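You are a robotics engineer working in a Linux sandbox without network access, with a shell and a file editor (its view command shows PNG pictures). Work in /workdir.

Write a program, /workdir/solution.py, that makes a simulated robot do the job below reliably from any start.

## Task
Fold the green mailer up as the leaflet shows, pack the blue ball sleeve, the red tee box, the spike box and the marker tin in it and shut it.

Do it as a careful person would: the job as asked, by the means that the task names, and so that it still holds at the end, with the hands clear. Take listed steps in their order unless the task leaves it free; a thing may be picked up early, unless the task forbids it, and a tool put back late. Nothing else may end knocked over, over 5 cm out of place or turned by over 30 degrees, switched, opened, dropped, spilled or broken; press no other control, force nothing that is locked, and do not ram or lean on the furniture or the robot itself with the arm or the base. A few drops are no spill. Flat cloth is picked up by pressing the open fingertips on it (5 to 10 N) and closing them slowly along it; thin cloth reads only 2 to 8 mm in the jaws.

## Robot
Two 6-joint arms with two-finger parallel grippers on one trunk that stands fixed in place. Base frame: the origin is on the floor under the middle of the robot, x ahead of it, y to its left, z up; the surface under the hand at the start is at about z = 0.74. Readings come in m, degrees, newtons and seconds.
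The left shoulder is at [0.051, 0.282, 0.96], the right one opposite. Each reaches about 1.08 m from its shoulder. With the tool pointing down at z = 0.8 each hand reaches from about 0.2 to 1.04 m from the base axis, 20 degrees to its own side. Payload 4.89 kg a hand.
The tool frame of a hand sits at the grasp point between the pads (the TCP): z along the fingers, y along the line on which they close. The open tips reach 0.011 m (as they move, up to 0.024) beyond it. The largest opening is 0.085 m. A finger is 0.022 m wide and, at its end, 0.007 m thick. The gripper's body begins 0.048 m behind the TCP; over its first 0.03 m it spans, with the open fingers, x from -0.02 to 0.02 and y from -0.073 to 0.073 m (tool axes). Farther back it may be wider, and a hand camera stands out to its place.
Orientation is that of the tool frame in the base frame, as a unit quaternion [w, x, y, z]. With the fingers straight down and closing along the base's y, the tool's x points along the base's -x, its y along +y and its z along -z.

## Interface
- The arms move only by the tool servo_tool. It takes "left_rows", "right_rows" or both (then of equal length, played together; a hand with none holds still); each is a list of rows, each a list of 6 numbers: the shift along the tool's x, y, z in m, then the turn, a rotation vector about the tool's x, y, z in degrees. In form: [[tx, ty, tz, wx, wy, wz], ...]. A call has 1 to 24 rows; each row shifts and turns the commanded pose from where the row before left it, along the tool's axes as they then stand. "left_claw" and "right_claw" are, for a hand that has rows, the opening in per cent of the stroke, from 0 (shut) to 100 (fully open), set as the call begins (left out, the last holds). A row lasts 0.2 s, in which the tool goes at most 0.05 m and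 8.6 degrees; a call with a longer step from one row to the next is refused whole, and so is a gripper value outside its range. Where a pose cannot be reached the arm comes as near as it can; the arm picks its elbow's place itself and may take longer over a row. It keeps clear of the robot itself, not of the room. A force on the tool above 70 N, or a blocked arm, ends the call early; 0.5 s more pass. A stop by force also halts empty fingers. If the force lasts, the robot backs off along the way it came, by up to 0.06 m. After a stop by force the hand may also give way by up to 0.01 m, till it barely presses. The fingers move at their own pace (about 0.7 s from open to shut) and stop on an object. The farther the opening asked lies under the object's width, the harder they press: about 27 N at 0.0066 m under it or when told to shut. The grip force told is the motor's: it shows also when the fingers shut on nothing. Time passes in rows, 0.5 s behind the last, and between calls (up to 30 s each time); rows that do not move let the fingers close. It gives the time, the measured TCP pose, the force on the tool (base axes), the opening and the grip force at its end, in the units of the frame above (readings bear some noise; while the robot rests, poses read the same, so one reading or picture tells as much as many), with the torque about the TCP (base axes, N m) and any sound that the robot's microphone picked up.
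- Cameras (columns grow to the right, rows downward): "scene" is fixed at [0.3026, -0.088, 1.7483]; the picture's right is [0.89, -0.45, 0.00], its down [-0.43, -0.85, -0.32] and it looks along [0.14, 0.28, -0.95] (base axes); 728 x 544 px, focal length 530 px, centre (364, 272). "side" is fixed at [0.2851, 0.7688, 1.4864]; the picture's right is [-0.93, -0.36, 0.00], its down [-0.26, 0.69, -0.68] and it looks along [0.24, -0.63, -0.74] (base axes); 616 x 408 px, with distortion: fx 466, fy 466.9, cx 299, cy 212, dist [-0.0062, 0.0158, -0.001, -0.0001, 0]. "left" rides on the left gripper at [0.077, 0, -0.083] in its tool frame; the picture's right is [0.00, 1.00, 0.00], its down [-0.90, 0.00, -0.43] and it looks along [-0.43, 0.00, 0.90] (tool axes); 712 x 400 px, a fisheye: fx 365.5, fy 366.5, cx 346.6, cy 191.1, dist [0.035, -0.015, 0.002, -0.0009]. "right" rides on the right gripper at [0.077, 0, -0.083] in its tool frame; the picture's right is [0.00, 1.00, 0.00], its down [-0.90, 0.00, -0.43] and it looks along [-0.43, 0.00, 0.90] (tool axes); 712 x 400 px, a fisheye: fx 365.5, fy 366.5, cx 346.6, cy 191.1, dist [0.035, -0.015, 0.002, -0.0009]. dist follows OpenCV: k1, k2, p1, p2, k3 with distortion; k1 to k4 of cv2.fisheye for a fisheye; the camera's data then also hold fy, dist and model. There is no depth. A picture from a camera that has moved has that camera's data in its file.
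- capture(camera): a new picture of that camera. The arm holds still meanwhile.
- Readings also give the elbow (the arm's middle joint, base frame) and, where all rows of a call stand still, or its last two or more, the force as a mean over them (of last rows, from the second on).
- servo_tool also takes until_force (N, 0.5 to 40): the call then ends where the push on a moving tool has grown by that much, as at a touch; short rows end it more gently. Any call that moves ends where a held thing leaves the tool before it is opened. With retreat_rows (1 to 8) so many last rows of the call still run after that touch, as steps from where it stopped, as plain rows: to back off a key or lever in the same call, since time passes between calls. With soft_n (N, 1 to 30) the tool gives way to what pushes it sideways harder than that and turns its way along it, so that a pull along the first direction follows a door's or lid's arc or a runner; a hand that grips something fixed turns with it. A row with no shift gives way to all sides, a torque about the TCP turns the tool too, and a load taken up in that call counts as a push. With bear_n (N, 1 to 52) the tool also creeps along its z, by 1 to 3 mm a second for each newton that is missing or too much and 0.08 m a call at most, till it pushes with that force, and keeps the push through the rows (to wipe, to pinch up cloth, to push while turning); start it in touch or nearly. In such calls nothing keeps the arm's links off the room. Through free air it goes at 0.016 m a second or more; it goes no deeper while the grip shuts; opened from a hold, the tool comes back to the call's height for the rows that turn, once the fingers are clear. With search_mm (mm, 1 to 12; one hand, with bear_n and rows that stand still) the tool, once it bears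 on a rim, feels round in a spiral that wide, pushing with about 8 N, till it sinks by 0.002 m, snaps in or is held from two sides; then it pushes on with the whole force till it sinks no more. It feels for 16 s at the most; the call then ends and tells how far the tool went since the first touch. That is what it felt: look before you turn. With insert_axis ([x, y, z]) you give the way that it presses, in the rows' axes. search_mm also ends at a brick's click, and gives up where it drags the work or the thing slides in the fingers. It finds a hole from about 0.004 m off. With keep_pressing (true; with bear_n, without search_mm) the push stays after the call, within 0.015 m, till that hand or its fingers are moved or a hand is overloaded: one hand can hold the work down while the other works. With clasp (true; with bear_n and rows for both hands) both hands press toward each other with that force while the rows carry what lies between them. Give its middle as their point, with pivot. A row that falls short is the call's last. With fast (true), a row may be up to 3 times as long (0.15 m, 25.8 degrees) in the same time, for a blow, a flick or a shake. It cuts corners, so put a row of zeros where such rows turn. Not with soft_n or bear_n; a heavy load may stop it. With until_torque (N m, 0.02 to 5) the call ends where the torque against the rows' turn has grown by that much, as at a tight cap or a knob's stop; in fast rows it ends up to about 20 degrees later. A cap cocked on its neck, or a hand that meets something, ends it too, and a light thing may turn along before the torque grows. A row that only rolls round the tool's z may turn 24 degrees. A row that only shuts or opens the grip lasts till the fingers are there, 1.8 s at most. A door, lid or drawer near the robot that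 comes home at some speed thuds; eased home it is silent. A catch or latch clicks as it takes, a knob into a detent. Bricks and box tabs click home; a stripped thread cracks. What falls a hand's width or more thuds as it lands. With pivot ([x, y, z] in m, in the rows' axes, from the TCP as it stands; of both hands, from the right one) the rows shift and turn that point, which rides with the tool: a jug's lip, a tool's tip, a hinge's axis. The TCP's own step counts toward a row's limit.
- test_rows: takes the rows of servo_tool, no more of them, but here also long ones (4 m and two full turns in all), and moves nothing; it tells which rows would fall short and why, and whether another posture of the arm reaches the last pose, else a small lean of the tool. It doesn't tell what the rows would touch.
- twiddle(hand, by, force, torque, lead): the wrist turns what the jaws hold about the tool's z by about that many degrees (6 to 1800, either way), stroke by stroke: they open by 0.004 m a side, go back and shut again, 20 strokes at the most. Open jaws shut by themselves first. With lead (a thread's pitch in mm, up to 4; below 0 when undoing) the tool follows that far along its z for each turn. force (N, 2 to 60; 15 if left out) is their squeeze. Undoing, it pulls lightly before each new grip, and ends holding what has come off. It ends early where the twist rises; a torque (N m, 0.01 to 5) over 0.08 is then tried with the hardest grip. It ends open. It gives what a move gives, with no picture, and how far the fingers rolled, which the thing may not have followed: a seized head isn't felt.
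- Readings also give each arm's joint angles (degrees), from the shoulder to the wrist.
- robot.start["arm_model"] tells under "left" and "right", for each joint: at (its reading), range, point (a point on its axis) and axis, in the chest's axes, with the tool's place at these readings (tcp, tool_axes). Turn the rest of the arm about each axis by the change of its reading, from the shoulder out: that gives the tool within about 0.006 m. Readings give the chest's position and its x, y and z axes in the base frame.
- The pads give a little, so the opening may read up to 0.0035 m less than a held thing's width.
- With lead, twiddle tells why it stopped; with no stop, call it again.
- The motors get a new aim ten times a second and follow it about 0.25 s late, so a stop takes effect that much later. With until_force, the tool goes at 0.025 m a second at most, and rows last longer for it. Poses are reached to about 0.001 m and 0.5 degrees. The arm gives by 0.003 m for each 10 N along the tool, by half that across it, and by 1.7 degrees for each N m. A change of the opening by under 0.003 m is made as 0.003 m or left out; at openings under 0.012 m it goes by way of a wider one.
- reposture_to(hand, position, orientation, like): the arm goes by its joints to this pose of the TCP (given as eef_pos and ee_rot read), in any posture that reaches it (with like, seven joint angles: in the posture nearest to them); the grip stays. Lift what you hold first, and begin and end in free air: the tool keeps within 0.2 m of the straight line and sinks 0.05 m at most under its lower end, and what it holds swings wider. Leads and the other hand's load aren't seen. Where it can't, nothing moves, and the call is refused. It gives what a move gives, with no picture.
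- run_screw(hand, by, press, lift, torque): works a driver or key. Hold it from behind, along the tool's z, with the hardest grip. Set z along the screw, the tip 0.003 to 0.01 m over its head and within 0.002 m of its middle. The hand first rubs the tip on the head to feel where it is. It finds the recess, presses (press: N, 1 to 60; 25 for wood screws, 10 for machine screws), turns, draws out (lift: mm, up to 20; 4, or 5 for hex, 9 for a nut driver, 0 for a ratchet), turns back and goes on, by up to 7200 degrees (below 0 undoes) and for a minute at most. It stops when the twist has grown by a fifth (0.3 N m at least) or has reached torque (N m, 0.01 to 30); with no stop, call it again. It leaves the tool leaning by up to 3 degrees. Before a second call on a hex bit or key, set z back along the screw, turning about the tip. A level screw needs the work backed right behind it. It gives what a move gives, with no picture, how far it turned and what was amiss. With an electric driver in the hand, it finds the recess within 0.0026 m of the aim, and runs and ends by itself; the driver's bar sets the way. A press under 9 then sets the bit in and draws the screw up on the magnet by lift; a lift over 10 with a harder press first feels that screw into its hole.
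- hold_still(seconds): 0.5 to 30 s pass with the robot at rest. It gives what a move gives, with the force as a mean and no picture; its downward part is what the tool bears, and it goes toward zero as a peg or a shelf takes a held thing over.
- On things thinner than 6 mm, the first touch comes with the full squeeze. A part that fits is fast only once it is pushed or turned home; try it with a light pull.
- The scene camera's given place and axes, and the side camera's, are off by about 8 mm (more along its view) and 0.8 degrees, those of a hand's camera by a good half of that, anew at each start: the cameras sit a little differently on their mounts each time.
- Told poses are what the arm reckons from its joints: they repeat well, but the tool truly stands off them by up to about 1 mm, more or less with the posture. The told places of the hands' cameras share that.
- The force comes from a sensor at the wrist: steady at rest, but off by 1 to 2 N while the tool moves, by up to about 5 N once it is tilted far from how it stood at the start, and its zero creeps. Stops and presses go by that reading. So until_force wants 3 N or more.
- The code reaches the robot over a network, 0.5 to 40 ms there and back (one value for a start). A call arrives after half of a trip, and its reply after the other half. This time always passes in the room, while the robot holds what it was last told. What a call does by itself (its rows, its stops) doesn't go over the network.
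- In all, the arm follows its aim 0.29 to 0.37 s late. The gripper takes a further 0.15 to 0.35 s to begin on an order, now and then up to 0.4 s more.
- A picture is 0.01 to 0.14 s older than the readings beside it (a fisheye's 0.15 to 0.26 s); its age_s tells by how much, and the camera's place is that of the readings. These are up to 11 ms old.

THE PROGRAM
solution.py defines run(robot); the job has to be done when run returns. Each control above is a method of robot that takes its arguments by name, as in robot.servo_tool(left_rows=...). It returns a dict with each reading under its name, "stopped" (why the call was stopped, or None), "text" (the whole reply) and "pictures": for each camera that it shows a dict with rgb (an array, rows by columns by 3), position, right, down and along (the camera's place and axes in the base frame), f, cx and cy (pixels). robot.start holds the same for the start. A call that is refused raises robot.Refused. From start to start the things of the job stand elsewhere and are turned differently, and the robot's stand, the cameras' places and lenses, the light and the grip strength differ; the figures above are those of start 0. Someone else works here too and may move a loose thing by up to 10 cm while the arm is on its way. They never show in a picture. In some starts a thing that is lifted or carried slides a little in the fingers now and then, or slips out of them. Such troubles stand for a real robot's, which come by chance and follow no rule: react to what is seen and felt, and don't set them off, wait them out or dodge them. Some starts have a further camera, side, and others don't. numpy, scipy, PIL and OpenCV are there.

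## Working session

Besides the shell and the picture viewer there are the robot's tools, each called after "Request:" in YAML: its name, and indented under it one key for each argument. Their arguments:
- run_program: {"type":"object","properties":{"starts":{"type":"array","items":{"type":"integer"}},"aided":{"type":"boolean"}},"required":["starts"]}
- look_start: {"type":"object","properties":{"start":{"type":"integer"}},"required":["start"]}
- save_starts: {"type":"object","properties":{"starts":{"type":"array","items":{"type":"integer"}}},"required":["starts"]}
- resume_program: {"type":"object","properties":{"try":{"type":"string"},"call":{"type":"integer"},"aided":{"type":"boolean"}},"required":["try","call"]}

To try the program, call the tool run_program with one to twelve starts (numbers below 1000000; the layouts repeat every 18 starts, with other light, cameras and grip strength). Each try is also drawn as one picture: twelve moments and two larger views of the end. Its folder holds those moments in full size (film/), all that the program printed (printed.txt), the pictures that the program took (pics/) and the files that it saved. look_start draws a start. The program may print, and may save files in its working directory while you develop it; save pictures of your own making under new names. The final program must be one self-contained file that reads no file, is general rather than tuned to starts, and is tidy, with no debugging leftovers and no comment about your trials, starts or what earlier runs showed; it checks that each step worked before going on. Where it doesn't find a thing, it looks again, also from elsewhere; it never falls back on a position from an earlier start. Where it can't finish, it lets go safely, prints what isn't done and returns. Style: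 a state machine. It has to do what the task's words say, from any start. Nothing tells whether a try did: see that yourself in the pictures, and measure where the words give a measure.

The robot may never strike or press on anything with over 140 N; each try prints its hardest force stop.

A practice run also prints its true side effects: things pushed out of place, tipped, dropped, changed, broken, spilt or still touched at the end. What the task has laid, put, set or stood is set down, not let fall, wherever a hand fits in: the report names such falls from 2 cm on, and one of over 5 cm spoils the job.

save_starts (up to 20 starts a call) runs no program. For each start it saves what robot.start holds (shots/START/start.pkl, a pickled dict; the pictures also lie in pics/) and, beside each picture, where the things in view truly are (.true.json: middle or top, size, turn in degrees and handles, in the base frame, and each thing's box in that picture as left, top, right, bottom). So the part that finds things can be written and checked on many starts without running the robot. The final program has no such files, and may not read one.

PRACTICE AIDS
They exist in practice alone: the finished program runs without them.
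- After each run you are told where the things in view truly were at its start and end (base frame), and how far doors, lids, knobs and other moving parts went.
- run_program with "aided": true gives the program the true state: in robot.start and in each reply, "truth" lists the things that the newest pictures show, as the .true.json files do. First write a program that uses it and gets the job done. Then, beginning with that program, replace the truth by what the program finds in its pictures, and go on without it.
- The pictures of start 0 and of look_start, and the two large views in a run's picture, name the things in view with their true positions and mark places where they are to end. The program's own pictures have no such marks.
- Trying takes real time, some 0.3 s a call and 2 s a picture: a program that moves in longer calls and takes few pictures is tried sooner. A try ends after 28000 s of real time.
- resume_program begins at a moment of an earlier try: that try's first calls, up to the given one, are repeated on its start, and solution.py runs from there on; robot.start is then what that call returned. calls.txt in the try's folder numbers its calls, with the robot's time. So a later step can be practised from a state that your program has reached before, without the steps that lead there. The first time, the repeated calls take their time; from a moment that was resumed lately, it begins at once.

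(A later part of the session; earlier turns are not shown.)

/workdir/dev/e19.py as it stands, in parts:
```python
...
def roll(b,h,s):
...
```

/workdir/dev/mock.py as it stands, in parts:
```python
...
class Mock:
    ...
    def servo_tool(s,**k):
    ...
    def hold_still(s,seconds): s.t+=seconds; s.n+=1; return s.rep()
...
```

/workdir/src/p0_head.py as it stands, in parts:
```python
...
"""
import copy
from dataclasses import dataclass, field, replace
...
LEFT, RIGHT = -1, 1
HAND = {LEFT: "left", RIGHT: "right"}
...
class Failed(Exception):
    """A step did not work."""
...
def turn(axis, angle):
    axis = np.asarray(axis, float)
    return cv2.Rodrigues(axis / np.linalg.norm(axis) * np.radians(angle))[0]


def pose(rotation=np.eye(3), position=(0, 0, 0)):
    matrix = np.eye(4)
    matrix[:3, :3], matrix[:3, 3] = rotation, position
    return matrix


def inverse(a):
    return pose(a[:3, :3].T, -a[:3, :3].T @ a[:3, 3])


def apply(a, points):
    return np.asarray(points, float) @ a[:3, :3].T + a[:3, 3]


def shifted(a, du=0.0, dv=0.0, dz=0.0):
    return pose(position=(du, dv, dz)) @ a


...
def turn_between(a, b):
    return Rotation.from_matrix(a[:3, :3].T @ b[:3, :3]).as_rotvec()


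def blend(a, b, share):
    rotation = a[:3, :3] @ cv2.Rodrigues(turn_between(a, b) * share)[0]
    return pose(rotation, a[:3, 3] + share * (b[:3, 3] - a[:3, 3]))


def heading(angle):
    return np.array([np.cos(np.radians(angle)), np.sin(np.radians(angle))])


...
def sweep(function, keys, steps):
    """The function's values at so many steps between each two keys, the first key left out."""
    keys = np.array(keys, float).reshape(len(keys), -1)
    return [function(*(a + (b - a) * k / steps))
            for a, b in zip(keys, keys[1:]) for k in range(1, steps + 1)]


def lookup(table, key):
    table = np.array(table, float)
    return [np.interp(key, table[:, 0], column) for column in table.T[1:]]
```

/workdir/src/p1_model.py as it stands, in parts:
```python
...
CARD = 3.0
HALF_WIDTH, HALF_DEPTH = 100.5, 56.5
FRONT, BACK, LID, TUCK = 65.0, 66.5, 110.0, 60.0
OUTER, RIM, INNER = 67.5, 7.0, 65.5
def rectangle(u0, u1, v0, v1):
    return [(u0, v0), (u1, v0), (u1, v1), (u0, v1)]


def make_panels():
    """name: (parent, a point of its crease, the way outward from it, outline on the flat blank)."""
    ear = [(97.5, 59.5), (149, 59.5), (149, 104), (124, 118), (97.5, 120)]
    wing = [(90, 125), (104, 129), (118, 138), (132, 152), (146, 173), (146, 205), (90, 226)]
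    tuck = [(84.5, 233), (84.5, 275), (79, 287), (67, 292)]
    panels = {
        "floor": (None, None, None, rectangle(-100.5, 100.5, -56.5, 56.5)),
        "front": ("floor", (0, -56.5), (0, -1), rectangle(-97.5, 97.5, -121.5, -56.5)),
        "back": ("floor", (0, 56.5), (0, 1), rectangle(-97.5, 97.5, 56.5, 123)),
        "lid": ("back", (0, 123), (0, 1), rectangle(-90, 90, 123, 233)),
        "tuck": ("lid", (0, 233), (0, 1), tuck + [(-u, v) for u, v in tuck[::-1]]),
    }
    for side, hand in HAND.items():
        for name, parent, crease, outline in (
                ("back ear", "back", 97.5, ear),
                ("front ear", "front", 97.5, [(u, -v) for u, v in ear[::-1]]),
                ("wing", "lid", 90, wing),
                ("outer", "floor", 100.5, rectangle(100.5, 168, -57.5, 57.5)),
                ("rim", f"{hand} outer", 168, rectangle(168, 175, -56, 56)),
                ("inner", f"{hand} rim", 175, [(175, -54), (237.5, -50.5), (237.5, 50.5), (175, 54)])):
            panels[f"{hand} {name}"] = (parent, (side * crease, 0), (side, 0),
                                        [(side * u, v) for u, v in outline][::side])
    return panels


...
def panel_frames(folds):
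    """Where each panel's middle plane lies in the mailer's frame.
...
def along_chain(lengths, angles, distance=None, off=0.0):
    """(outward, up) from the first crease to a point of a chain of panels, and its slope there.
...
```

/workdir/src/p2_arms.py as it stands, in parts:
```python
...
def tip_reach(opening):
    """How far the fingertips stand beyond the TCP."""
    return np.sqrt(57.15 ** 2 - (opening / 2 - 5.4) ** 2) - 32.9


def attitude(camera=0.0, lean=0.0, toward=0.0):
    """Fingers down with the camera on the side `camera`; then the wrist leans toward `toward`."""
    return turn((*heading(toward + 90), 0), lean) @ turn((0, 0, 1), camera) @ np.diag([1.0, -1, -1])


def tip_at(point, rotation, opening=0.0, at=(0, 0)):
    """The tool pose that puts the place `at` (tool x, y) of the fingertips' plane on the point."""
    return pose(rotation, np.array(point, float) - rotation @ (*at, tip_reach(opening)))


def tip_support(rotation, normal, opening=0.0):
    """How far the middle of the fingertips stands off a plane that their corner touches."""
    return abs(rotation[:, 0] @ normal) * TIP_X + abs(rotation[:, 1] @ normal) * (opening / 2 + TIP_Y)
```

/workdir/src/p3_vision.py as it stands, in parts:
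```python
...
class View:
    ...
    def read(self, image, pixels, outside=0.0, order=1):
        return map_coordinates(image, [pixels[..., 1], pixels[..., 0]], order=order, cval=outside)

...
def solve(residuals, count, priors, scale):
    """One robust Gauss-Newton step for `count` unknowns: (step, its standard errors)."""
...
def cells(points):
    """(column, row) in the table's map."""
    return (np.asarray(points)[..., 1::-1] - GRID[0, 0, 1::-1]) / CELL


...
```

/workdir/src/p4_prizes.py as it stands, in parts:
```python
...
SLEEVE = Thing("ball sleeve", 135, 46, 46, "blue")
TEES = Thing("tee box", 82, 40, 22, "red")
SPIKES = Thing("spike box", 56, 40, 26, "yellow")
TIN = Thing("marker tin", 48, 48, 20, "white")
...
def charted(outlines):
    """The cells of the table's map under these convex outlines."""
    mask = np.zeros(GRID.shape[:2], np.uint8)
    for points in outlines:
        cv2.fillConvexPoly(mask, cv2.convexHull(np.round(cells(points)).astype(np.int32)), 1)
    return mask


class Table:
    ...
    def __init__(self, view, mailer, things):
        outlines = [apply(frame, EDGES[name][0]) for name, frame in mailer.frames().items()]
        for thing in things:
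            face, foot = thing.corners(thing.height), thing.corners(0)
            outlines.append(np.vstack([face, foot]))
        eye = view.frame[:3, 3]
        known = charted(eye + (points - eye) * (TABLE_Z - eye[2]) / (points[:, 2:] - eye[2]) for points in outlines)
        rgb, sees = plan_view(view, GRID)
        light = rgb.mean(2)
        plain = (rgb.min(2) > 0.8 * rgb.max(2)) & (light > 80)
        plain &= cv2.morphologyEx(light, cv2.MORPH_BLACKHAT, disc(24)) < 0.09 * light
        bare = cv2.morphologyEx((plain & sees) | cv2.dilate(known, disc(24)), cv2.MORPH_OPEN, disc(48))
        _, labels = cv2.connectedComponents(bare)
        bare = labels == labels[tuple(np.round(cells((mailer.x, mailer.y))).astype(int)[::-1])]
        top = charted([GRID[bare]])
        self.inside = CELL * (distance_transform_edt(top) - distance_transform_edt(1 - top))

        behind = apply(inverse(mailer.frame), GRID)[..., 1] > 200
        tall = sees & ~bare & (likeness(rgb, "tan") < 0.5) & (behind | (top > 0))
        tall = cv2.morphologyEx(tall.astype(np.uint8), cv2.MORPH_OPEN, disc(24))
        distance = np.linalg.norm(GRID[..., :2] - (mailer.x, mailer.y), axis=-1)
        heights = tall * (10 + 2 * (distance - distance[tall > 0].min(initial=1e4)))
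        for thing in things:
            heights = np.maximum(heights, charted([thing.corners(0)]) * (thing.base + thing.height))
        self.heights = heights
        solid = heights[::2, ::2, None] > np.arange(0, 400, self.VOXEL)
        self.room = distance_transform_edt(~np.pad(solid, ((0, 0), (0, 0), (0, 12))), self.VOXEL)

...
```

View /workdir/v/a.png

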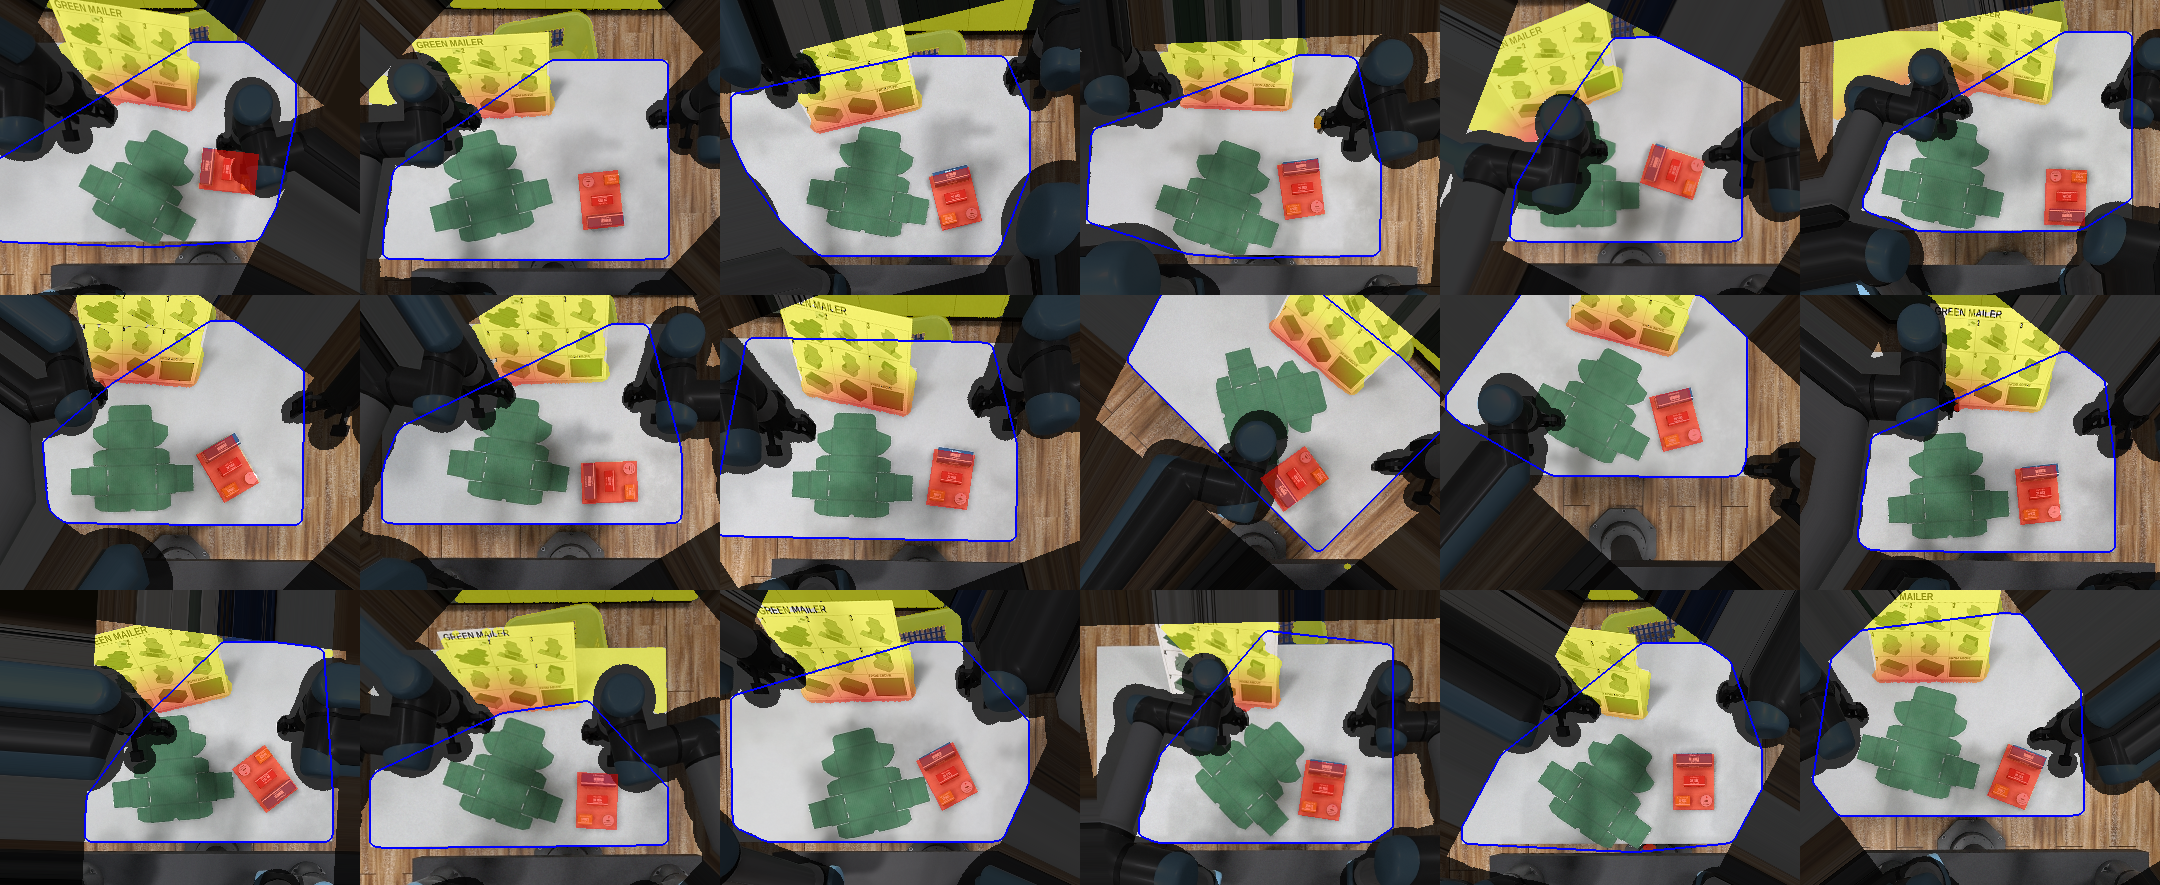

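```bash
cd /workdir; grep -n -A3 "tag='drag'" runs/042_start4/solution.py runs/041_start4/solution.py runs/040_start4/solution.py | cut -c1-170; for r in 038 039 040 041; do grep -h -A3 " drag " runs/${r}_start4/log.txt | cut -c1-150; done; grep -h "click" runs/0[34]*/log.txt | cut -c1-170 | head -30
```

```text
runs/042_start4/solution.py:474:    go(b,s,VP([94,13],0,7),hold=1,step=2,tag='drag')
runs/042_start4/solution.py-475-    b.cmd[h]=b.meas(h)
runs/042_start4/solution.py-476-    b.move(**{h[0]+'w':14},hold=3,tag='open'); need(b,'o'+K,85)
runs/042_start4/solution.py-477-def sides(b):
--
runs/041_start4/solution.py:404:    for k in range(4): b.move(**{h:b.shift(h,[0,0,-3.5])},hold=1,step=2,tag='drag')
runs/041_start4/solution.py-405-    b.cmd[h]=b.meas(h)
runs/041_start4/solution.py-406-    b.move(**{h[0]+'w':13},hold=3,tag='open')
runs/041_start4/solution.py-407-    b.move(**{h[0]+'w':40},hold=3,tag='open')
--
runs/040_start4/solution.py:400:    b.move(**{h:b.shift(h,[0,0,-3])},hold=1,step=2,tag='drag')
runs/040_start4/solution.py-401-    b.move(**{h[0]+'w':0},hold=3,tag='hard')
runs/040_start4/solution.py:402:    b.move(**{h:b.shift(h,[0,0,-2])},hold=1,step=2,tag='drag')
runs/040_start4/solution.py-403-    b.move(**{h[0]+'w':20},hold=3,tag='open')
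runs/040_start4/solution.py-404-    b.move(**{h[0]+'w':40},hold=3,tag='open')
runs/040_start4/solution.py-405-def run(robot):
#28 drag t247 R [96.7  0.5 14.2] F[0.4 0.5 7.8] w9 | -1 1 1 y0 t0
#29 hard t249 R [96.8  0.5 13.9] F[ 0.7 -0.2  8.2] w9 | -1 1 2 y0 t0
#30 open t252 R [96.8  0.3 14.1] F[0.1 0.1 0.1] w20 tR=50 iR=118 | 5 1 1 y0 t0
#31 open t254 R [96.8  0.6 17. ] F[-0.6  0.4  0.7] w40 oR=89 tR=44 iR=111 | 7 1 1 y0 t0
#30 drag t246 R [93.6 -0.6 29.9] F[ 0.7 -1.6 11. ] w38 tR=90 | -1 1 1 y0 t0
#31 hard t252 R [93.6 -0.6 29.6] F[ 0.9 -0.9 11.1] w38 | -1 1 1 y0 t0
#32 open t259 R [93.7 -0.4 30.6] F[0.8 0.4 2.6] w37 tR=86 | -1 1 1 y0 t0
#33 open t261 R [93.3 -0.4 32.9] F[0.1 0.6 4.1] w49 oR=83 tR=76 iR=42 | 1 1 1 y0 t0
#33 drag t255 R [95.8  0.6 30.9] F[-0.3 -0.5 11.2] w21 iR=65 | 3 2 1 y0 t0
#34 hard t256 R [95.8  0.6 30.9] F[-0.  -0.3 11.2] w21 tR=96 | 3 2 1 y0 t0
#35 drag t258 R [96.   0.7 30.9] F[ 0.8 -1.2 15.5] w21 | 3 2 1 y0 t0
#36 open t260 R [96.2  0.7 31.3] F[0.5 0.3 3.4] w21 | 4 2 1 y0 t0
#37 open t262 R [95.9  0.6 32.7] F[-0.9  0.   1. ] w40 tR=91 iR=56 | 5 2 1 y0 t0
#39 cap side B=88 F=89 eBL=94 eBR=89 eFL=89 eFR=89 tR=58 iR=38 | 10 1 1 y1 t0
#34 drag t257 R [97.6  0.  19.1] F[ 1.5 -1.6  9.2] w9.6 g8 | 0 2 1 y0 t0
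#35 drag t259 R [97.7  0.4 16.9] F[ 2.3 -1.7 11.6] w9.6 g10 | 0 2 1 y0 t0
#36 drag t260 R [97.4  0.6 14. ] F[ 2.4 -1.2 12.6] w9.2 g10 | 0 3 1 y0 t0
#37 drag t262 R [97.7  1.2 10.7] F[ 1.9  0.6 12.5] w9.2 g10 | 0 3 1 y0 t0
#38 open t264 R [97.7  1.1 10.6] F[-0.1 -0.1  0. ] w12.8 g0 iR=98 | 0 3 1 y0 t0
#39 open t266 R [97.8  1.1 12.4] F[ 0.1 -0.   0.3] w39.6 g0 | 0 3 1 y0 t0
#41 cap right B=89 F=89 eBL=94 eBR=90 eFL=89 eFR=90 oR=90 tR=81 iR=98 | 0 3 1 y0 t0
#33 shut t256 R [97.8 -0.1 19.2] F[-0.3  0.1  0.1] w9.6 g7 tR=81 | 0 2 2 y0 t0 heard: click, click
#95 w10 t241 R [97.8  0.3 18.5] F[1.  0.1 3.1] w9.6 g2 oR=90 tR=81 iR=100 | 0 1 1 y0 t0 (l15) heard: click, click
#149 top press t339 L [-104.     0.3   67.1] F[ 0.4 -1.2 16.7] w0.0 g19 eBL=90 eFL=90 tL=80 iL=99 | -0 0 2 y-0 t0 heard: click, click
#12 carry t355 R [  0.5 -29.5 125.4] F[ 0.6  0.2 -1.4] w45.2 g28 tuck=52 | -0 0 1 y-0 t0 (l4) heard: click, click
#11 lift t350 R [234.9 -70.2 124.9] F[ 0.1  1.2 -1.5] w45.2 g28 B=91 lid=-26 | -0 0 1 y-0 t0 (l4) heard: click, click
#11 lift t350 R [234.9 -70.2 124.9] F[ 0.1  1.2 -1.5] w45.2 g28 B=91 lid=-26 | -0 0 1 y-0 t0 (l4) heard: click, click
```

```bash
cd /workdir; python3 - <<'E'
s=open('src/p4_prizes.py').read()
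s=s.replace('''        bare = labels == labels[tuple(np.round(cells((mailer.x, mailer.y))).astype(int)[::-1])]
        top = charted([GRID[bare]])
''','''        column, row = np.round(cells((mailer.x, mailer.y))).astype(int)
        top = charted([GRID[labels == labels[row, column]]])
''').replace("tall = sees & ~bare &","tall = sees & (bare == 0) &")
open('src/p4_prizes.py','w').write(s)
s=open('src/p1_model.py').read()
s=s.replace("(124, 118), (97.5, 120)]","(124, 118.5), (97.5, 120.5)]").replace("rectangle(-97.5, 97.5, -121.5, -56.5)","rectangle(-97.5, 97.5, -122, -56.5)").replace("(237.5, -50.5), (237.5, 50.5)","(238.5, -50.5), (238.5, 50.5)")
open('src/p1_model.py','w').write(s)
E
cat > src/p5_hands.py <<'E'
# ------------------------------------------------------------------ moving the hands

FULL_OPENING = 85.0


def mirrored(side, tool):
    return tool if side == RIGHT else np.diag([-1.0, 1, 1, 1]) @ tool @ np.diag([1.0, -1, 1, 1])


def in_steps(starts, paths, step):
    """Both hands' paths cut into rows of at most `step` mm and 8 degrees: a list of {side: pose}."""
    rows, last = [], {side: starts[side] for side in paths}
    for index in range(max(map(len, paths.values()))):
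        goal = {side: path[min(index, len(path) - 1)] for side, path in paths.items()}
        count = int(max(max(np.linalg.norm(goal[side][:3, 3] - last[side][:3, 3]) / step,
                            np.degrees(np.linalg.norm(turn_between(last[side], goal[side]))) / 8)
                        for side in paths) - 1e-6) + 1
        rows += [{side: blend(last[side], goal[side], k / count) for side in paths} for k in range(1, count + 1)]
        last = goal
    return rows


class Hands:
    """Moves the hands along paths that are given in a frame on the table, each for its own side."""

    def __init__(self, robot):
        self.robot, self.reading = robot, robot.start
        self.frame = np.eye(4)
        self.aims = self.tools()
        self.holds = {LEFT: None, RIGHT: None}

    def tools(self):
        return {side: pose(Rotation.from_quat(np.roll(self.reading[f"{hand}_ee_rot"], -1)).as_matrix(),
                           1000 * np.array(self.reading[f"{hand}_eef_pos"])) for side, hand in HAND.items()}

    def opening(self, side):
        return 1000 * self.reading[f"{HAND[side]}_gripper_width"]

    def force(self, side):
        return self.reading[f"{HAND[side]}_contact_force"] @ self.frame[:3, :3] * (side, 1, 1)

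    def aim(self, side):
        return mirrored(side, inverse(self.frame) @ self.aims[side])

    def tip(self, side):
        tool = mirrored(side, inverse(self.frame) @ self.tools()[side])
        return apply(tool, (0, 0, tip_reach(self.opening(side))))

    def require(self, condition, trouble):
        if not condition:
            raise Failed(trouble)

    def wait(self, seconds):
        self.reading = self.robot.hold_still(seconds=float(max(seconds, 0.5)))

    def play(self, rows, openings, options):
        """One call of the robot; gives the row in which it stopped short, if it did."""
        arguments = {f"{HAND[side]}_claw": 100 * opening / FULL_OPENING for side, opening in openings.items()}
        for side in rows[0]:
            poses = [self.aims[side]] + [row[side] for row in rows]
            arguments[f"{HAND[side]}_rows"] = [
                [*map(float, (inverse(a) @ b)[:3, 3] / 1000), *map(float, np.degrees(turn_between(a, b)))]
                for a, b in zip(poses, poses[1:])]
        self.reading = self.robot.servo_tool(**arguments, **options)
        if "out of reach" in self.reading["text"]:
            self.aims = {**self.aims, **{side: self.tools()[side] for side in rows[0]}}
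            raise Failed("a pose is out of reach")
        if not self.reading["stopped"]:
            self.aims = {**self.aims, **rows[-1]}
            return None
        self.aims = self.tools()
        row = re.search(r"row (\d+)", self.reading["stopped"])
        return int(row.group(1)) if row else 1

    def follow(self, paths, openings, step=49, rest=0, **options):
        """Follow paths in the base frame; tells whether a touch ended them."""
        rows = in_steps(self.aims, paths, step)
        rows += rows[-1:] * rest
        for _ in range(20):
            idle = {side: [aim] for side, aim in self.aims.items() if side not in paths and self.holds[side]}
            stop = self.play(rows[:24], openings, options)
            if stop is None:
                rows, openings = rows[24:], {}
                if not rows:
                    return False
                continue
            reason = self.reading["stopped"]
            if "as much as was asked" in reason:
                return True
            # Card that springs off an open finger counts as a held thing leaving the tool.
            self.require("held thing" in reason, reason)
            self.require(not any(self.holds[side] == "grip" for side in paths), "the grip slipped")
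            if idle:
                self.follow(idle, {})
            rows = in_steps(self.aims, {side: [row[side] for row in rows[stop - 1:]] for side in paths}, step)
        raise Failed("a move keeps stopping")

    def move(self, paths, openings=None, **options):
        return self.follow({side: [self.frame @ mirrored(side, tool) for tool in path] for side, path in paths.items()},
                           openings or {}, **options)

    def go(self, side, path, opening=None, **options):
        return self.move({side: path}, None if opening is None else {side: opening}, **options)

    def raised(self, side, height):
        """The hand's pose, moved straight up till its fingertips are at least that high."""
        return shifted(self.aim(side), dz=max(0, height - self.tip(side)[2]))

    def grip(self, side, tool, width, opening=0.0):
        """Go to the pose while the fingers close on something that should be `width` thick."""
        self.go(side, [tool], opening, rest=4)
        self.require(abs(self.opening(side) - width) < 1.4 + 0.08 * width,
                     f"the fingers closed to {self.opening(side):.1f} mm in place of {width:.0f}")
        self.holds[side] = "grip"

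    def release(self, side, opening):
        self.holds[side] = None
        self.go(side, [self.aim(side)], opening, rest=3)

    def press(self, side, point, rotation, opening, force):
        """Come down on the point till the fingertips press with that force."""
        touch = shifted(tip_at(point, rotation, opening), dz=tip_support(rotation, (0, 0, 1), opening))
        self.go(side, [shifted(touch, dz=25), shifted(touch, dz=4)], opening)
        idle, depth = self.force(side)[2], force / 3
        for _ in range(4):
            self.go(side, [shifted(touch, dz=-depth)], step=4, rest=1)
            missing = force - (self.force(side)[2] - idle)
            if missing < 2.5:
                break
            depth += min(missing / 2.8, 4)
        self.require(-20 < missing < 5, "the fingers met no firm surface where they expected one")

    def slide(self, goal):
        """Carry both hands, and the mailer with them, to the goal's frame."""
        shifts = [blend(self.frame, goal, k / 4) @ inverse(self.frame) for k in range(1, 5)]
        self.follow({side: [shift @ aim for shift in shifts] for side, aim in self.aims.items()}, {}, step=15)
        self.frame = goal


E
sed -i 's/^import copy$/import re/' src/p0_head.py
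cat > src/p6_steps.py <<'E'
# ------------------------------------------------------------------ poses on the mailer

DOWN = attitude(0)
WATCH = tip_at((205, -15, 180), attitude(0, 26, 0), FULL_OPENING)
FLAT = {}

# Where a hand holds the mailer down: (u, v), attitude, opening, force.
SPOTS = {"back wall": ((20, 94), attitude(0, 22, 40), 0, 18),
         "floor": ((30, 18), attitude(0, 32, 15), 0, 17),
         "flap": ((195, 0), attitude(0, 10, 0), FULL_OPENING, 23),
         "inside": ((40, -1), attitude(-45, 12, -45), 0, 16)}

# The hand's lean, the way it leans and its camera's side, by the angle of the flap that it pushes.
EAR_HAND = {"back": [(-38, 40, 15, 0), (-15, 40, 0, 0), (10, 36, -10, -15), (35, 30, -30, -35),
                     (60, 24, -50, -60), (90, 20, -60, -80), (160, 20, -65, -90)],
            "front": [(-38, 10, 0, -45), (90, 12, 0, -60), (160, 20, 25, -90)]}
WING_HAND = [(-12, 35, 55, 0), (20, 32, 40, -5), (45, 28, 25, -15), (70, 25, 5, -30),
             (95, 25, -15, -40), (120, 30, -30, -45), (140, 40, -35, -45), (165, 50, -40, -45)]

# prize: (how deep it is gripped, the camera's side, where it is set down: u, v, z).
# The sleeve is set down in the middle, where the gripper clears the walls, and pushed back from there.
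PLACES = {SLEEVE.name: (15, 0, (0, 0, CARD)), SPIKES.name: (14, -90, (-14, -19, CARD)),
          TIN.name: (12, -90, (26, -19, CARD)), TEES.name: (7, 0, (-34, -18, CARD + SPIKES.height))}


def edge_pose(hinge, azimuth, point, lean=0.0):
    """Shut fingers outside a flap, with their inner bottom edge at (outward, up) from its hinge."""
    place = hinge + point[0] * heading(azimuth)
    return tip_at((*place, point[1]), attitude(azimuth, lean, azimuth), at=(-TIP_X, 0))


def flap_pose(folds, name, point, gap, lean, toward, camera):
    """Shut fingers whose tip stands `gap` off a flap's outer face, at that point of the flat blank."""
    frame, rotation = panel_frames(folds)[name], attitude(camera, lean, toward)
    return tip_at(apply(frame, (*point, -CARD / 2 - gap - tip_support(rotation, frame[:3, 2]))), rotation)


def end_grip(u, azimuth, lengths, angles, depth=6.0):
    """Fingers astride the last panel of a chain that starts at the back crease."""
    (out, up), slope = along_chain(lengths, angles, sum(lengths) - depth)
    return pose(attitude(0, 90 - slope, azimuth), (u, HALF_DEPTH + out * np.sign(azimuth), up))


def tuck_grip(u, back, lid, tuck, depth=5.0):
    return end_grip(u, 90, (BACK, LID, TUCK), (back, lid, tuck), depth)


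def on_inner_wall(outer, rim, inner, along, gap=0.0):
    """(u, z) of a point that stands `gap` off the inner side wall's outer face."""
    point, _ = along_chain((OUTER, RIM, INNER), (outer, rim, inner), OUTER + RIM + along, CARD / 2 + gap)
    return point + (HALF_WIDTH, 0)


def astride(inner_tip, lean, opening):
    """Open fingers across a side wall, with the inner one's pad at (u, z)."""
    u, z = inner_tip + opening / 2 * heading(-lean)
    return tip_at((u, 0, z), attitude(-90, lean, 0), opening)


# ------------------------------------------------------------------ the folding and packing

class Folder(Hands):
    """The steps of the job. Creases spring back, so each flap is bent well past its place and kept there."""

    def fold(self, name):
        return self.mailer.folds.get(name, 0.0)

    def look(self, expected=None):
        raise NotImplementedError

    def watch(self, paths=None, expected=None):
        """Leave by these paths for the places beside the mailer from which the hands' cameras see it, and look."""
        paths = paths or {}
        for side in paths:
            self.holds[side] = None
        self.move({side: [*path, WATCH] for side, path in paths.items()}, dict.fromkeys(paths, FULL_OPENING))
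        self.look(expected)

    def hover(self, spot, height):
        place, rotation, opening, _ = SPOTS[spot]
        return tip_at((*place, height), rotation, opening)

    def hold(self, side, spot, by=()):
        """Hold the mailer down at that spot, unless the hand does so already."""
        if self.holds[side] != spot:
            place, rotation, opening, force = SPOTS[spot]
            self.holds[side] = None
            self.go(side, [*by, self.hover(spot, 100)], opening)
            self.press(side, (*place, CARD), rotation, opening, force)
            self.holds[side] = spot

    def nick(self, side, hinge, azimuth, length, tighter):
        """Lift a flap that lies flat by pressing a finger against its cut edge, till its crease takes a set."""
        def at(out, up):
            return edge_pose(hinge, azimuth, (out, up), -3.5)

        def pushing():
            return (self.force(side) - idle)[:2] @ heading(azimuth)

        def lifted(angle):
            radius = length - give - tighter * min(angle / 40, 1)
            return at(*((reach + give - length, CARD / 2) + radius * heading(angle) + 1.9 * heading(angle - 90)))

        for _ in range(3):
            self.go(side, [at(length + 10, 30), at(length + 10, 4)], 0)
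            idle, reach = self.force(side), length - 0.5
            self.go(side, [at(length + 7, -0.4), at(reach, -0.4)], step=4)
            for _ in range(5):
                if pushing() > 6.5:
                    break
                reach -= min(2.5, (8.5 - pushing()) / 3.5)
                self.go(side, [at(reach, -0.4)])
            self.require(pushing() > 4, "the finger found no edge")
            give = pushing() / 3.5
            self.go(side, sweep(lifted, [0, 30], 11))
            if pushing() > 3.5:
                break
            self.go(side, [shifted(self.aim(side), *(12 * heading(azimuth)), 10)])
        self.require(pushing() > 3.5, "the edge slips off the finger")
        out, up = (length + 10) * heading(52) + (0, CARD / 2)
        self.go(side, sweep(lifted, [30, 58], 9) + [at(out, up), at(length + 14, up)])

    def scoop(self, side, u, azimuth, length, keys):
        """Raise the edge of panels that hang on the back crease with the far one of the open fingers."""
        opening, way = 64, np.sign(azimuth)

        def under(angle, lean, depth):
            (out, up), _ = along_chain([length], [angle], off=CARD / 2)
            return tip_at((u, HALF_DEPTH + way * out, up), attitude(0, lean, azimuth), opening,
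                          at=(0, -way * opening / 2)) @ pose(position=(0, 0, depth))

        beside = shifted(under(*keys[0]), dv=10 * way)
        self.go(side, [shifted(beside, dz=80), beside, under(*keys[0])], opening)
        self.go(side, sweep(under, keys, 5))

    def cage(self, goal, corner):
        """Slide the flat blank between two fingers that stand in opposite notches of its outline."""
        def fingers(*stations):
            return {side: [tip_at((149 + TIP_X + gap, side * corner * (57.5 + TIP_Y + gap), z), DOWN)
                           for gap, z in stations] for side in HAND}

        self.move(fingers((7, 80)), dict.fromkeys(HAND, 0))
        self.look()
        self.move(fingers((7, 80), (7, 6), (7, 0.4), (1.2, 0.4)))
        self.slide(goal)
        self.move(fingers((7, 0.4), (7, 80)))

    def crease_back(self):
        """Bend the back crease from the front, where little force is needed, and stand the front wall up."""
        def grip(tilt, front):
            return end_grip(25, -90, (2 * HALF_DEPTH, FRONT), (tilt, front), 7)

        hinge, length = (25, HALF_DEPTH), 2 * HALF_DEPTH + FRONT
        self.move({RIGHT: [self.hover("back wall", 100)], LEFT: [edge_pose(hinge, -90, (length + 10, 70))]},
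                  dict.fromkeys(HAND, 0))
        self.look()
        self.hold(RIGHT, "back wall")
        if self.fold("tilt") + self.fold("back") < 9:
            self.nick(LEFT, hinge, -90, length, 3)
        self.scoop(LEFT, 25, -90, length, [(8, 10, 12), (25, 20, 20), (66, 20, 27)])
        self.grip(LEFT, grip(70, 0), CARD)
        self.wait(2)
        self.go(LEFT, sweep(grip, [(70, 0), (34, 56)], 6))
        self.holds[RIGHT] = None
        self.go(RIGHT, [shifted(self.aim(RIGHT), 30, 10, 40), shifted(self.aim(RIGHT), 110, -20, 130)])
        self.go(LEFT, sweep(grip, [(34, 56), (0, 90)], 5))
        self.hold(RIGHT, "floor")
        self.go(LEFT, sweep(grip, [(0, 90), (0, 65)], 3))
        self.release(LEFT, 50)
        self.watch({LEFT: [self.aim(LEFT) @ pose(position=(0, 0, -60))]}, {"tilt": 0, "back": 26, "front": 42})
        self.require(self.fold("back") > 12 and self.fold("front") > 15, "the first creases took no set")

    def raise_front(self):
        def by_edge(angle, drop):
            return edge_pose(hinge, -90, along_chain([FRONT], [angle], off=CARD / 2)[0] - (0, drop))

        def by_face(angle, along, lean):
            return edge_pose(hinge, -90, along_chain([FRONT], [angle], along, CARD / 2)[0], lean)

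        hinge = (30, -HALF_DEPTH)
        self.hold(RIGHT, "floor")
        self.go(LEFT, [edge_pose(hinge, -90, (74, 100)), edge_pose(hinge, -90, (70, 14))]
                + sweep(by_edge, [(25, 16), (90, 14)], 5) + sweep(by_face, [(90, 51, 0), (156, 53, 0)], 7), 0)
        since = self.reading["t"]
        self.holds[RIGHT] = None
        self.go(RIGHT, [self.hover("floor", 90), self.hover("flap", 100)], FULL_OPENING)
        self.look({"front": 152, "left front ear": -50, "right front ear": -50})
        self.hold(RIGHT, "flap")
        self.wait(9 - (self.reading["t"] - since))
        path = sweep(by_face, [(156, 53, 0), (80, 56, 5)], 6)
        self.go(LEFT, path)
        self.watch({LEFT: [shifted(path[-1], 0, -10, 80)]}, {"front": 90, "left front ear": -28, "right front ear": -28})
        self.require(self.fold("front") > 72, "the front wall does not stand")

    def raise_back(self):
        """Swing the back wall over by the tuck flap, and press it down with the other hand."""
        def tuck(*angles):
            return tuck_grip(10, *angles)

        def on_wall(angle, gap):
            (out, up), _ = along_chain([BACK], [angle], 52, CARD / 2 + gap)
            return tip_at((55, HALF_DEPTH + out, up), attitude(0, 15, 0), at=(-TIP_X, TIP_Y))

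        self.hold(RIGHT, "flap")
        start = np.clip(self.fold("back") - 7, 10, 70)
        self.scoop(LEFT, 10, 90, BACK + LID + TUCK, [(start, 10, 14), ((start + 84) / 2, 16, 17), (84, 4, 29)])
        self.grip(LEFT, tuck(88, 1, 1), CARD)
        self.go(LEFT, sweep(tuck, [(88, 1, 1), (105, 6, -16), (138, 6, -39)], 4))
        above = shifted(on_wall(135, 0), dz=70)
        self.holds[RIGHT] = None
        self.go(RIGHT, [self.hover("flap", 120), above, on_wall(135, 8)], 0)
        self.move({RIGHT: sweep(on_wall, [(135, 8), (156, 0)], 5), LEFT: sweep(tuck, [(138, 6, -39), (149, -13, -28)], 5)})
        self.wait(9)
        self.move({RIGHT: sweep(on_wall, [(156, 0), (135, 8)], 3) + [above],
                   LEFT: sweep(tuck, [(149, -13, -28), (135, 3, -33)], 3)})
        self.hold(RIGHT, "flap", [self.hover("flap", 120)])
        self.go(LEFT, sweep(tuck, [(135, 3, -33), (92, 2, 11), (92, 0, -2)], 4))
        self.release(LEFT, 50)
        self.watch({LEFT: [tuck_grip(10, 92, 0, -2, -45), tuck_grip(190, 92, 0, -2, -45)]},
                   {"back": 88, "lid": 0, "tuck": 0, "left back ear": -12, "right back ear": -12})
        self.require(self.fold("back") > 72, "the back wall does not stand")

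    def turn_flap(self, side, name, at, start, entry, leave):
        """Sweep a flap round its crease from outside, keep it overbent, and let it come back."""
        before = shifted(at(start, 10), *entry)
        self.go(side, [shifted(before, 20, 0, 60), before, at(start, 10)], 0)
        self.go(side, sweep(at, [(start, 0), (159, 0)], 16))
        self.wait(8)
        path = sweep(at, [(159, 0), (88, 6)], 5)
        self.go(side, path + [shifted(path[-1], *leave)])
        self.watch({side: [self.raised(side, 120)]}, {name: 91})

    def fold_ear(self, side, wall):
        def at(angle, gap):
            return flap_pose({wall: self.fold(wall), f"right {wall} ear": angle}, f"right {wall} ear",
                             (137.5, 84.5 if wall == "back" else -84.5), gap, *lookup(EAR_HAND[wall], angle))

        name = f"{HAND[side]} {wall} ear"
        if self.holds[side]:
            self.watch({side: [self.raised(side, 100)]})
        self.hold(-side, "flap")
        self.turn_flap(side, name, at, -34 if wall == "back" else -44, (30, 0, 25), (35, 0, 0))
        self.require(self.fold(name) > 65, f"the {name} sticks out")

    def square_walls(self):
        """Push the front and back walls upright again after the ears have eased them outward."""
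        def at(*points):
            return [tip_at(point, DOWN) for point in points]

        def behind(*points):
            return [tip_at(point, attitude(0, 20, 0)) for point in points]

        self.hold(LEFT, "flap")
        self.go(RIGHT, at((20, -102, 110), (20, -102, 52)), 0)
        self.go(RIGHT, at((20, -62.5, 52)), step=8, rest=1)
        self.go(RIGHT, at((20, -95, 52), (20, -100, 110)) + behind((205, -60, 200), (205, 140, 215), (60, 140, 215)))
        self.go(RIGHT, behind((60, 37, 215)), step=14, rest=1)
        self.go(RIGHT, behind((60, 110, 215), (205, 110, 215)))
        self.watch({RIGHT: [], LEFT: [self.hover("flap", 100)]}, {"front": 90, "back": 88, "tuck": 5})
        self.require(min(self.fold("front"), self.fold("back")) > 80, "the front and back walls lean outward")

    def grip_wall(self):
        """Hold the box by its latched right wall."""
        if self.holds[RIGHT] != "grip":
            wall = tip_at((97.3, 0, 35), attitude(-90), 9)
            self.go(RIGHT, [shifted(wall, dz=70), wall], 32)
            self.grip(RIGHT, wall, 9.6)

    def fold_side(self, side):
        """Bend the three creases of a side wall one by one, then squeeze it till its tabs drop into the floor."""
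        def pushing(outer, rim, inner, along, gap, drop, lean):
            u, z = on_inner_wall(outer, rim, inner, along, gap)
            return edge_pose((0, -8), 0, (u, max(z - drop, 1.5)), lean)

        def folding(outer, rim, inner, lean, gap):
            return astride(on_inner_wall(outer, rim, inner, 40, gap), lean, opening)

        def closing(rim, inner, along, height):
            tip = on_inner_wall(90, rim, inner, along)
            out, up = (102.3, height) - tip
            return tip, max(0, np.degrees(np.arctan2(-up, out))), np.hypot(out, up)

        hand, hinge = HAND[side], (HALF_WIDTH + OUTER + RIM, 0)
        if side == RIGHT:
            self.hold(LEFT, "inside", [shifted(self.hover("inside", 110), 160, -80), shifted(self.hover("inside", 110), 0, -70)])
        else:
            self.grip_wall()
        self.look()
        self.go(side, [edge_pose(hinge, 0, (INNER + 10, 110))], 0)
        self.nick(side, hinge, 0, INNER, 1.5)

        self.go(side, [edge_pose((0, -8), 0, (250, 8))]
                + sweep(pushing, [(outer, 8, inner, INNER, -1, drop, 0) for outer, inner, drop in
                                  ((0, 12, 16), (0, 27, 20), (5, 44, 20), (15, 54, 20), (28, 54, 20))], 3))
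        keys = [(28, 8, 54, 45.5, -1, 0, 0), (60, 8, 56, 45.5, 0, 0, 0), (92, 8, 56, 45.5, 0, 0, 0)]
        self.go(side, sweep(pushing, keys, 4), rest=10)
        self.go(side, sweep(pushing, [keys[-1], (60, 8, 36, 45.5, 0, 0, 0), (40, 8, 25, 45.5, 10, 0, 0)], 3))

        keys = [(46, 0, 30, 11, 0, 0, 25), (90, 4, 38, 11, 0, 0, 5), (91, 30, 45, 11, 0, 0, -8),
                (91, 60, 45, 11, 0, 0, -15), (91, 80, 45, 11, 0, 0, -18)]
        self.go(side, [pushing(46, 0, 30, 11, 22, 0, 25), pushing(*keys[0])] + sweep(pushing, keys, 3))
        for _ in range(4):
            height = self.tip(side)[2]
            if height > 69.9:
                self.go(side, [shifted(self.aim(side), dz=-min(3, 1.3 * (height - 69.3)))])
        self.wait(2)
        self.go(side, sweep(pushing, [(91, 90, 45, 11, 0, 0, -18), (88, 55, 35, 11, 2, 0, -5),
                                      (60, 45, 30, 11, 8, 0, 0), (45, 40, 30, 11, 25, 0, 0)], 2))

        _, lean, opening = closing(53, 41, 40, 29)
        self.go(side, [self.raised(side, 130), folding(50, 48, 33, 50, 50), folding(50, 48, 33, 50, 12)], opening)
        self.go(side, sweep(folding, [(50, 48, 33, 50, 12), (50, 48, 33, 50, 0), (70, 50, 35, 46, 0),
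                                      (90, 53, 41, lean, 0)], 3))
        for key in ((68, 47, 40, 29), (75, 55, 42, 28), (80, 64, 46, 25), (82, 73, 50, 22), (82, 82, 52, 20)):
            tip, lean, opening = closing(*key)
            self.go(side, [astride(tip, lean, opening)], opening)
        for inner, opening in ((85.2, 17), (89.2, 13), (92.2, 10), (94, 7)):
            self.go(side, [astride((inner, 19), 0, opening)], opening, rest=1)
        squeezed = self.opening(side)
        self.release(side, 16)
        self.go(side, [self.raised(side, 90)])
        self.require(squeezed < 11.5, f"the {hand} wall does not close")
        self.press(side, (97, 0, 70), attitude(-90), 0, 17)
        self.watch({side: [self.raised(side, 110)], **({LEFT: [self.raised(LEFT, 120)]} if side == RIGHT else {})},
                   {f"{hand} outer": 90, f"{hand} rim": 81, f"{hand} inner": 99})
        self.require(self.fold(f"{hand} outer") > 82, f"the {hand} wall does not stay up")

    def open_lid(self):
        """Bend the lid back out of the way, which also creases the tuck flap."""
        def tuck(lid, flap, depth=5):
            return tuck_grip(30, 89, lid, flap, depth)

        self.grip_wall()
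        seen = tuck_grip(30, self.fold("back"), self.fold("lid"), self.fold("tuck"))
        clear = seen @ pose(position=(0, 0, -65))
        self.go(LEFT, [shifted(clear, 170), clear, seen], 60)
        self.grip(LEFT, seen, CARD)
        self.go(LEFT, sweep(tuck, [(self.fold("lid"), self.fold("tuck")), (-51, 95)], 8))
        self.wait(6)
        self.go(LEFT, sweep(tuck, [(-51, 95), (-24, 52)], 4))
        self.release(LEFT, 40)
        self.release(RIGHT, 30)
        self.move({LEFT: [tuck(-24, 52, -50)], RIGHT: [shifted(self.aim(RIGHT), 0, -20, 0)]})
        self.watch({LEFT: [shifted(self.aim(LEFT), 170)], RIGHT: [self.raised(RIGHT, 110)]}, {"lid": -25, "tuck": 52})
        self.require(self.fold("lid") < -12, "the lid does not stay back")

    def put(self, prize):
        """Set the gripped prize down in the box, and push it aside where the next one needs room."""
        depth, camera, (u, v, floor) = PLACES[prize.name]
        width = prize.length if camera else prize.width
        height = floor + prize.height - depth

        def at(u, v, z):
            return tip_at((u, v, z), attitude(camera), width)

        self.go(RIGHT, [at(200, -70, 118), at(u, -30, 118), at(u, min(v, -4), 78 + prize.height - depth)], step=40)
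        touched = self.go(RIGHT, [at(u, v, 62 + prize.height - depth), at(u, v, height - 6)], step=10, until_force=4)
        self.require(touched and self.tip(RIGHT)[2] < height + 12, f"the {prize.name} does not go down into the box")
        self.release(RIGHT, width + 6)
        self.go(RIGHT, [self.raised(RIGHT, 70), at(u, -22, 110)])

    def nudge(self, start, end, height):
        """Push something along the box's floor with the shut fingers."""
        rotation = attitude(-90, 3, -90)
        self.go(RIGHT, [tip_at((*start, 100), rotation), tip_at((*start, 75), rotation)], 0)
        blocked = self.go(RIGHT, [tip_at((*start, height), rotation)], step=10, until_force=6)
        self.require(not blocked, "there is no room for the fingers beside a prize")
        self.go(RIGHT, [tip_at((*end, height), rotation)], step=8, rest=1)
        back = np.add(end, start) / 2
        self.go(RIGHT, [tip_at((*back, height), rotation), tip_at((*back, 110), rotation)])

    def fold_wing(self, side):
        def at(angle, gap):
            return flap_pose({"back": 89, "lid": -24, "right wing": angle}, "right wing", (132, 191), gap,
                             *lookup(WING_HAND, angle))

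        name = f"{HAND[side]} wing"
        grip = tuck_grip(10, 89, -24, 52, 10) @ pose(turn((0, 1, 0), -25))
        clear = grip @ pose(position=(0, 0, -70))
        self.go(-side, [shifted(clear, 150), clear, grip], 60)
        self.grip(-side, grip, CARD)
        self.turn_flap(side, name, at, -8, (45, 0, 15), (55, 0, 10))
        self.release(-side, 40)
        self.watch({-side: [clear, shifted(clear, 150)]}, {"lid": -24, "tuck": 52})
        self.require(self.fold(name) > 80, f"the {name} sticks out")

    def shut_lid(self):
        """Bring the lid down with the tuck flap squeezed inward between the fingers, and ease it in."""
        opening = 38

        def from_behind(lid, tuck, gap):
            (out, up), slope = along_chain((BACK, LID, TUCK), (89, lid, tuck), BACK + LID + 36, CARD / 2 + gap)
            corner = TIP_Y * np.clip((190 - slope) / 20, 0, 1)
            return tip_at((0, HALF_DEPTH + out, up), DOWN, opening, at=(0, opening / 2 + corner))

        def over_crease(lid, tuck, lean):
            """The pose astride the crease, and how far from it the rear finger rests on the lid."""
            crease, slope = along_chain((BACK, LID), (90, lid))
            span = opening * heading(lean) + CARD / 2 * (heading(slope + tuck - 90) - heading(slope - 90))
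            on_tuck, on_lid = np.linalg.solve(-np.array([heading(slope + tuck), heading(slope)]).T, span)
            out, up = (crease + on_tuck * heading(slope + tuck) + CARD / 2 * heading(slope + tuck - 90)
                       + opening / 2 * heading(lean))
            return tip_at((0, HALF_DEPTH + out, up), attitude(0, lean, -90), opening), on_lid

        first = from_behind(-24, 52, 18)
        self.go(LEFT, [shifted(first, 190, -40, 40), shifted(first, dz=50), first], opening - 2)
        self.go(LEFT, sweep(from_behind, [(-24, 52, 18), (-24, 52, 0), (0, 95, 0)], 4))
        keys = [(15, 112, 0), (30, 120, 0), (45, 124, 8), (57, 124, 17), (67, 123, 24)]
        self.go(LEFT, [over_crease(*keys[0])[0]], step=10)
        for pair in zip(keys, keys[1:]):
            self.go(LEFT, sweep(lambda *key: over_crease(*key)[0], pair, 3))
        along = BACK + LID - over_crease(*keys[-1])[1]
        for lid, lean, wider in ((73, 22, 41), (79, 16, 48), (85, 10, 62), (92, 8, 66)):
            (out, up), _ = along_chain((BACK, LID), (90, lid), along, CARD / 2)
            self.go(LEFT, [tip_at((0, HALF_DEPTH + out, up), attitude(0, lean, -90), wider, at=(0, -wider / 2))],
                    wider, step=3)
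        self.wait(5)
        self.watch({LEFT: [self.raised(LEFT, 160)]}, {"lid": 88, "tuck": 92})
        self.require(self.fold("lid") > 78, "the lid springs open")

    def seat_lid(self):
        self.go(LEFT, [tip_at((0, -40, 110), DOWN), tip_at((0, -40, 80), DOWN)], 0)
        self.go(LEFT, [tip_at((0, -40, 64), DOWN)], step=3, rest=2)
        self.wait(5)
        self.watch({LEFT: [self.raised(LEFT, 130)]}, {"lid": 90, "tuck": 90})
        self.require(self.fold("lid") > 84, "the lid does not stay down")


E
```

```text
(no output)
```

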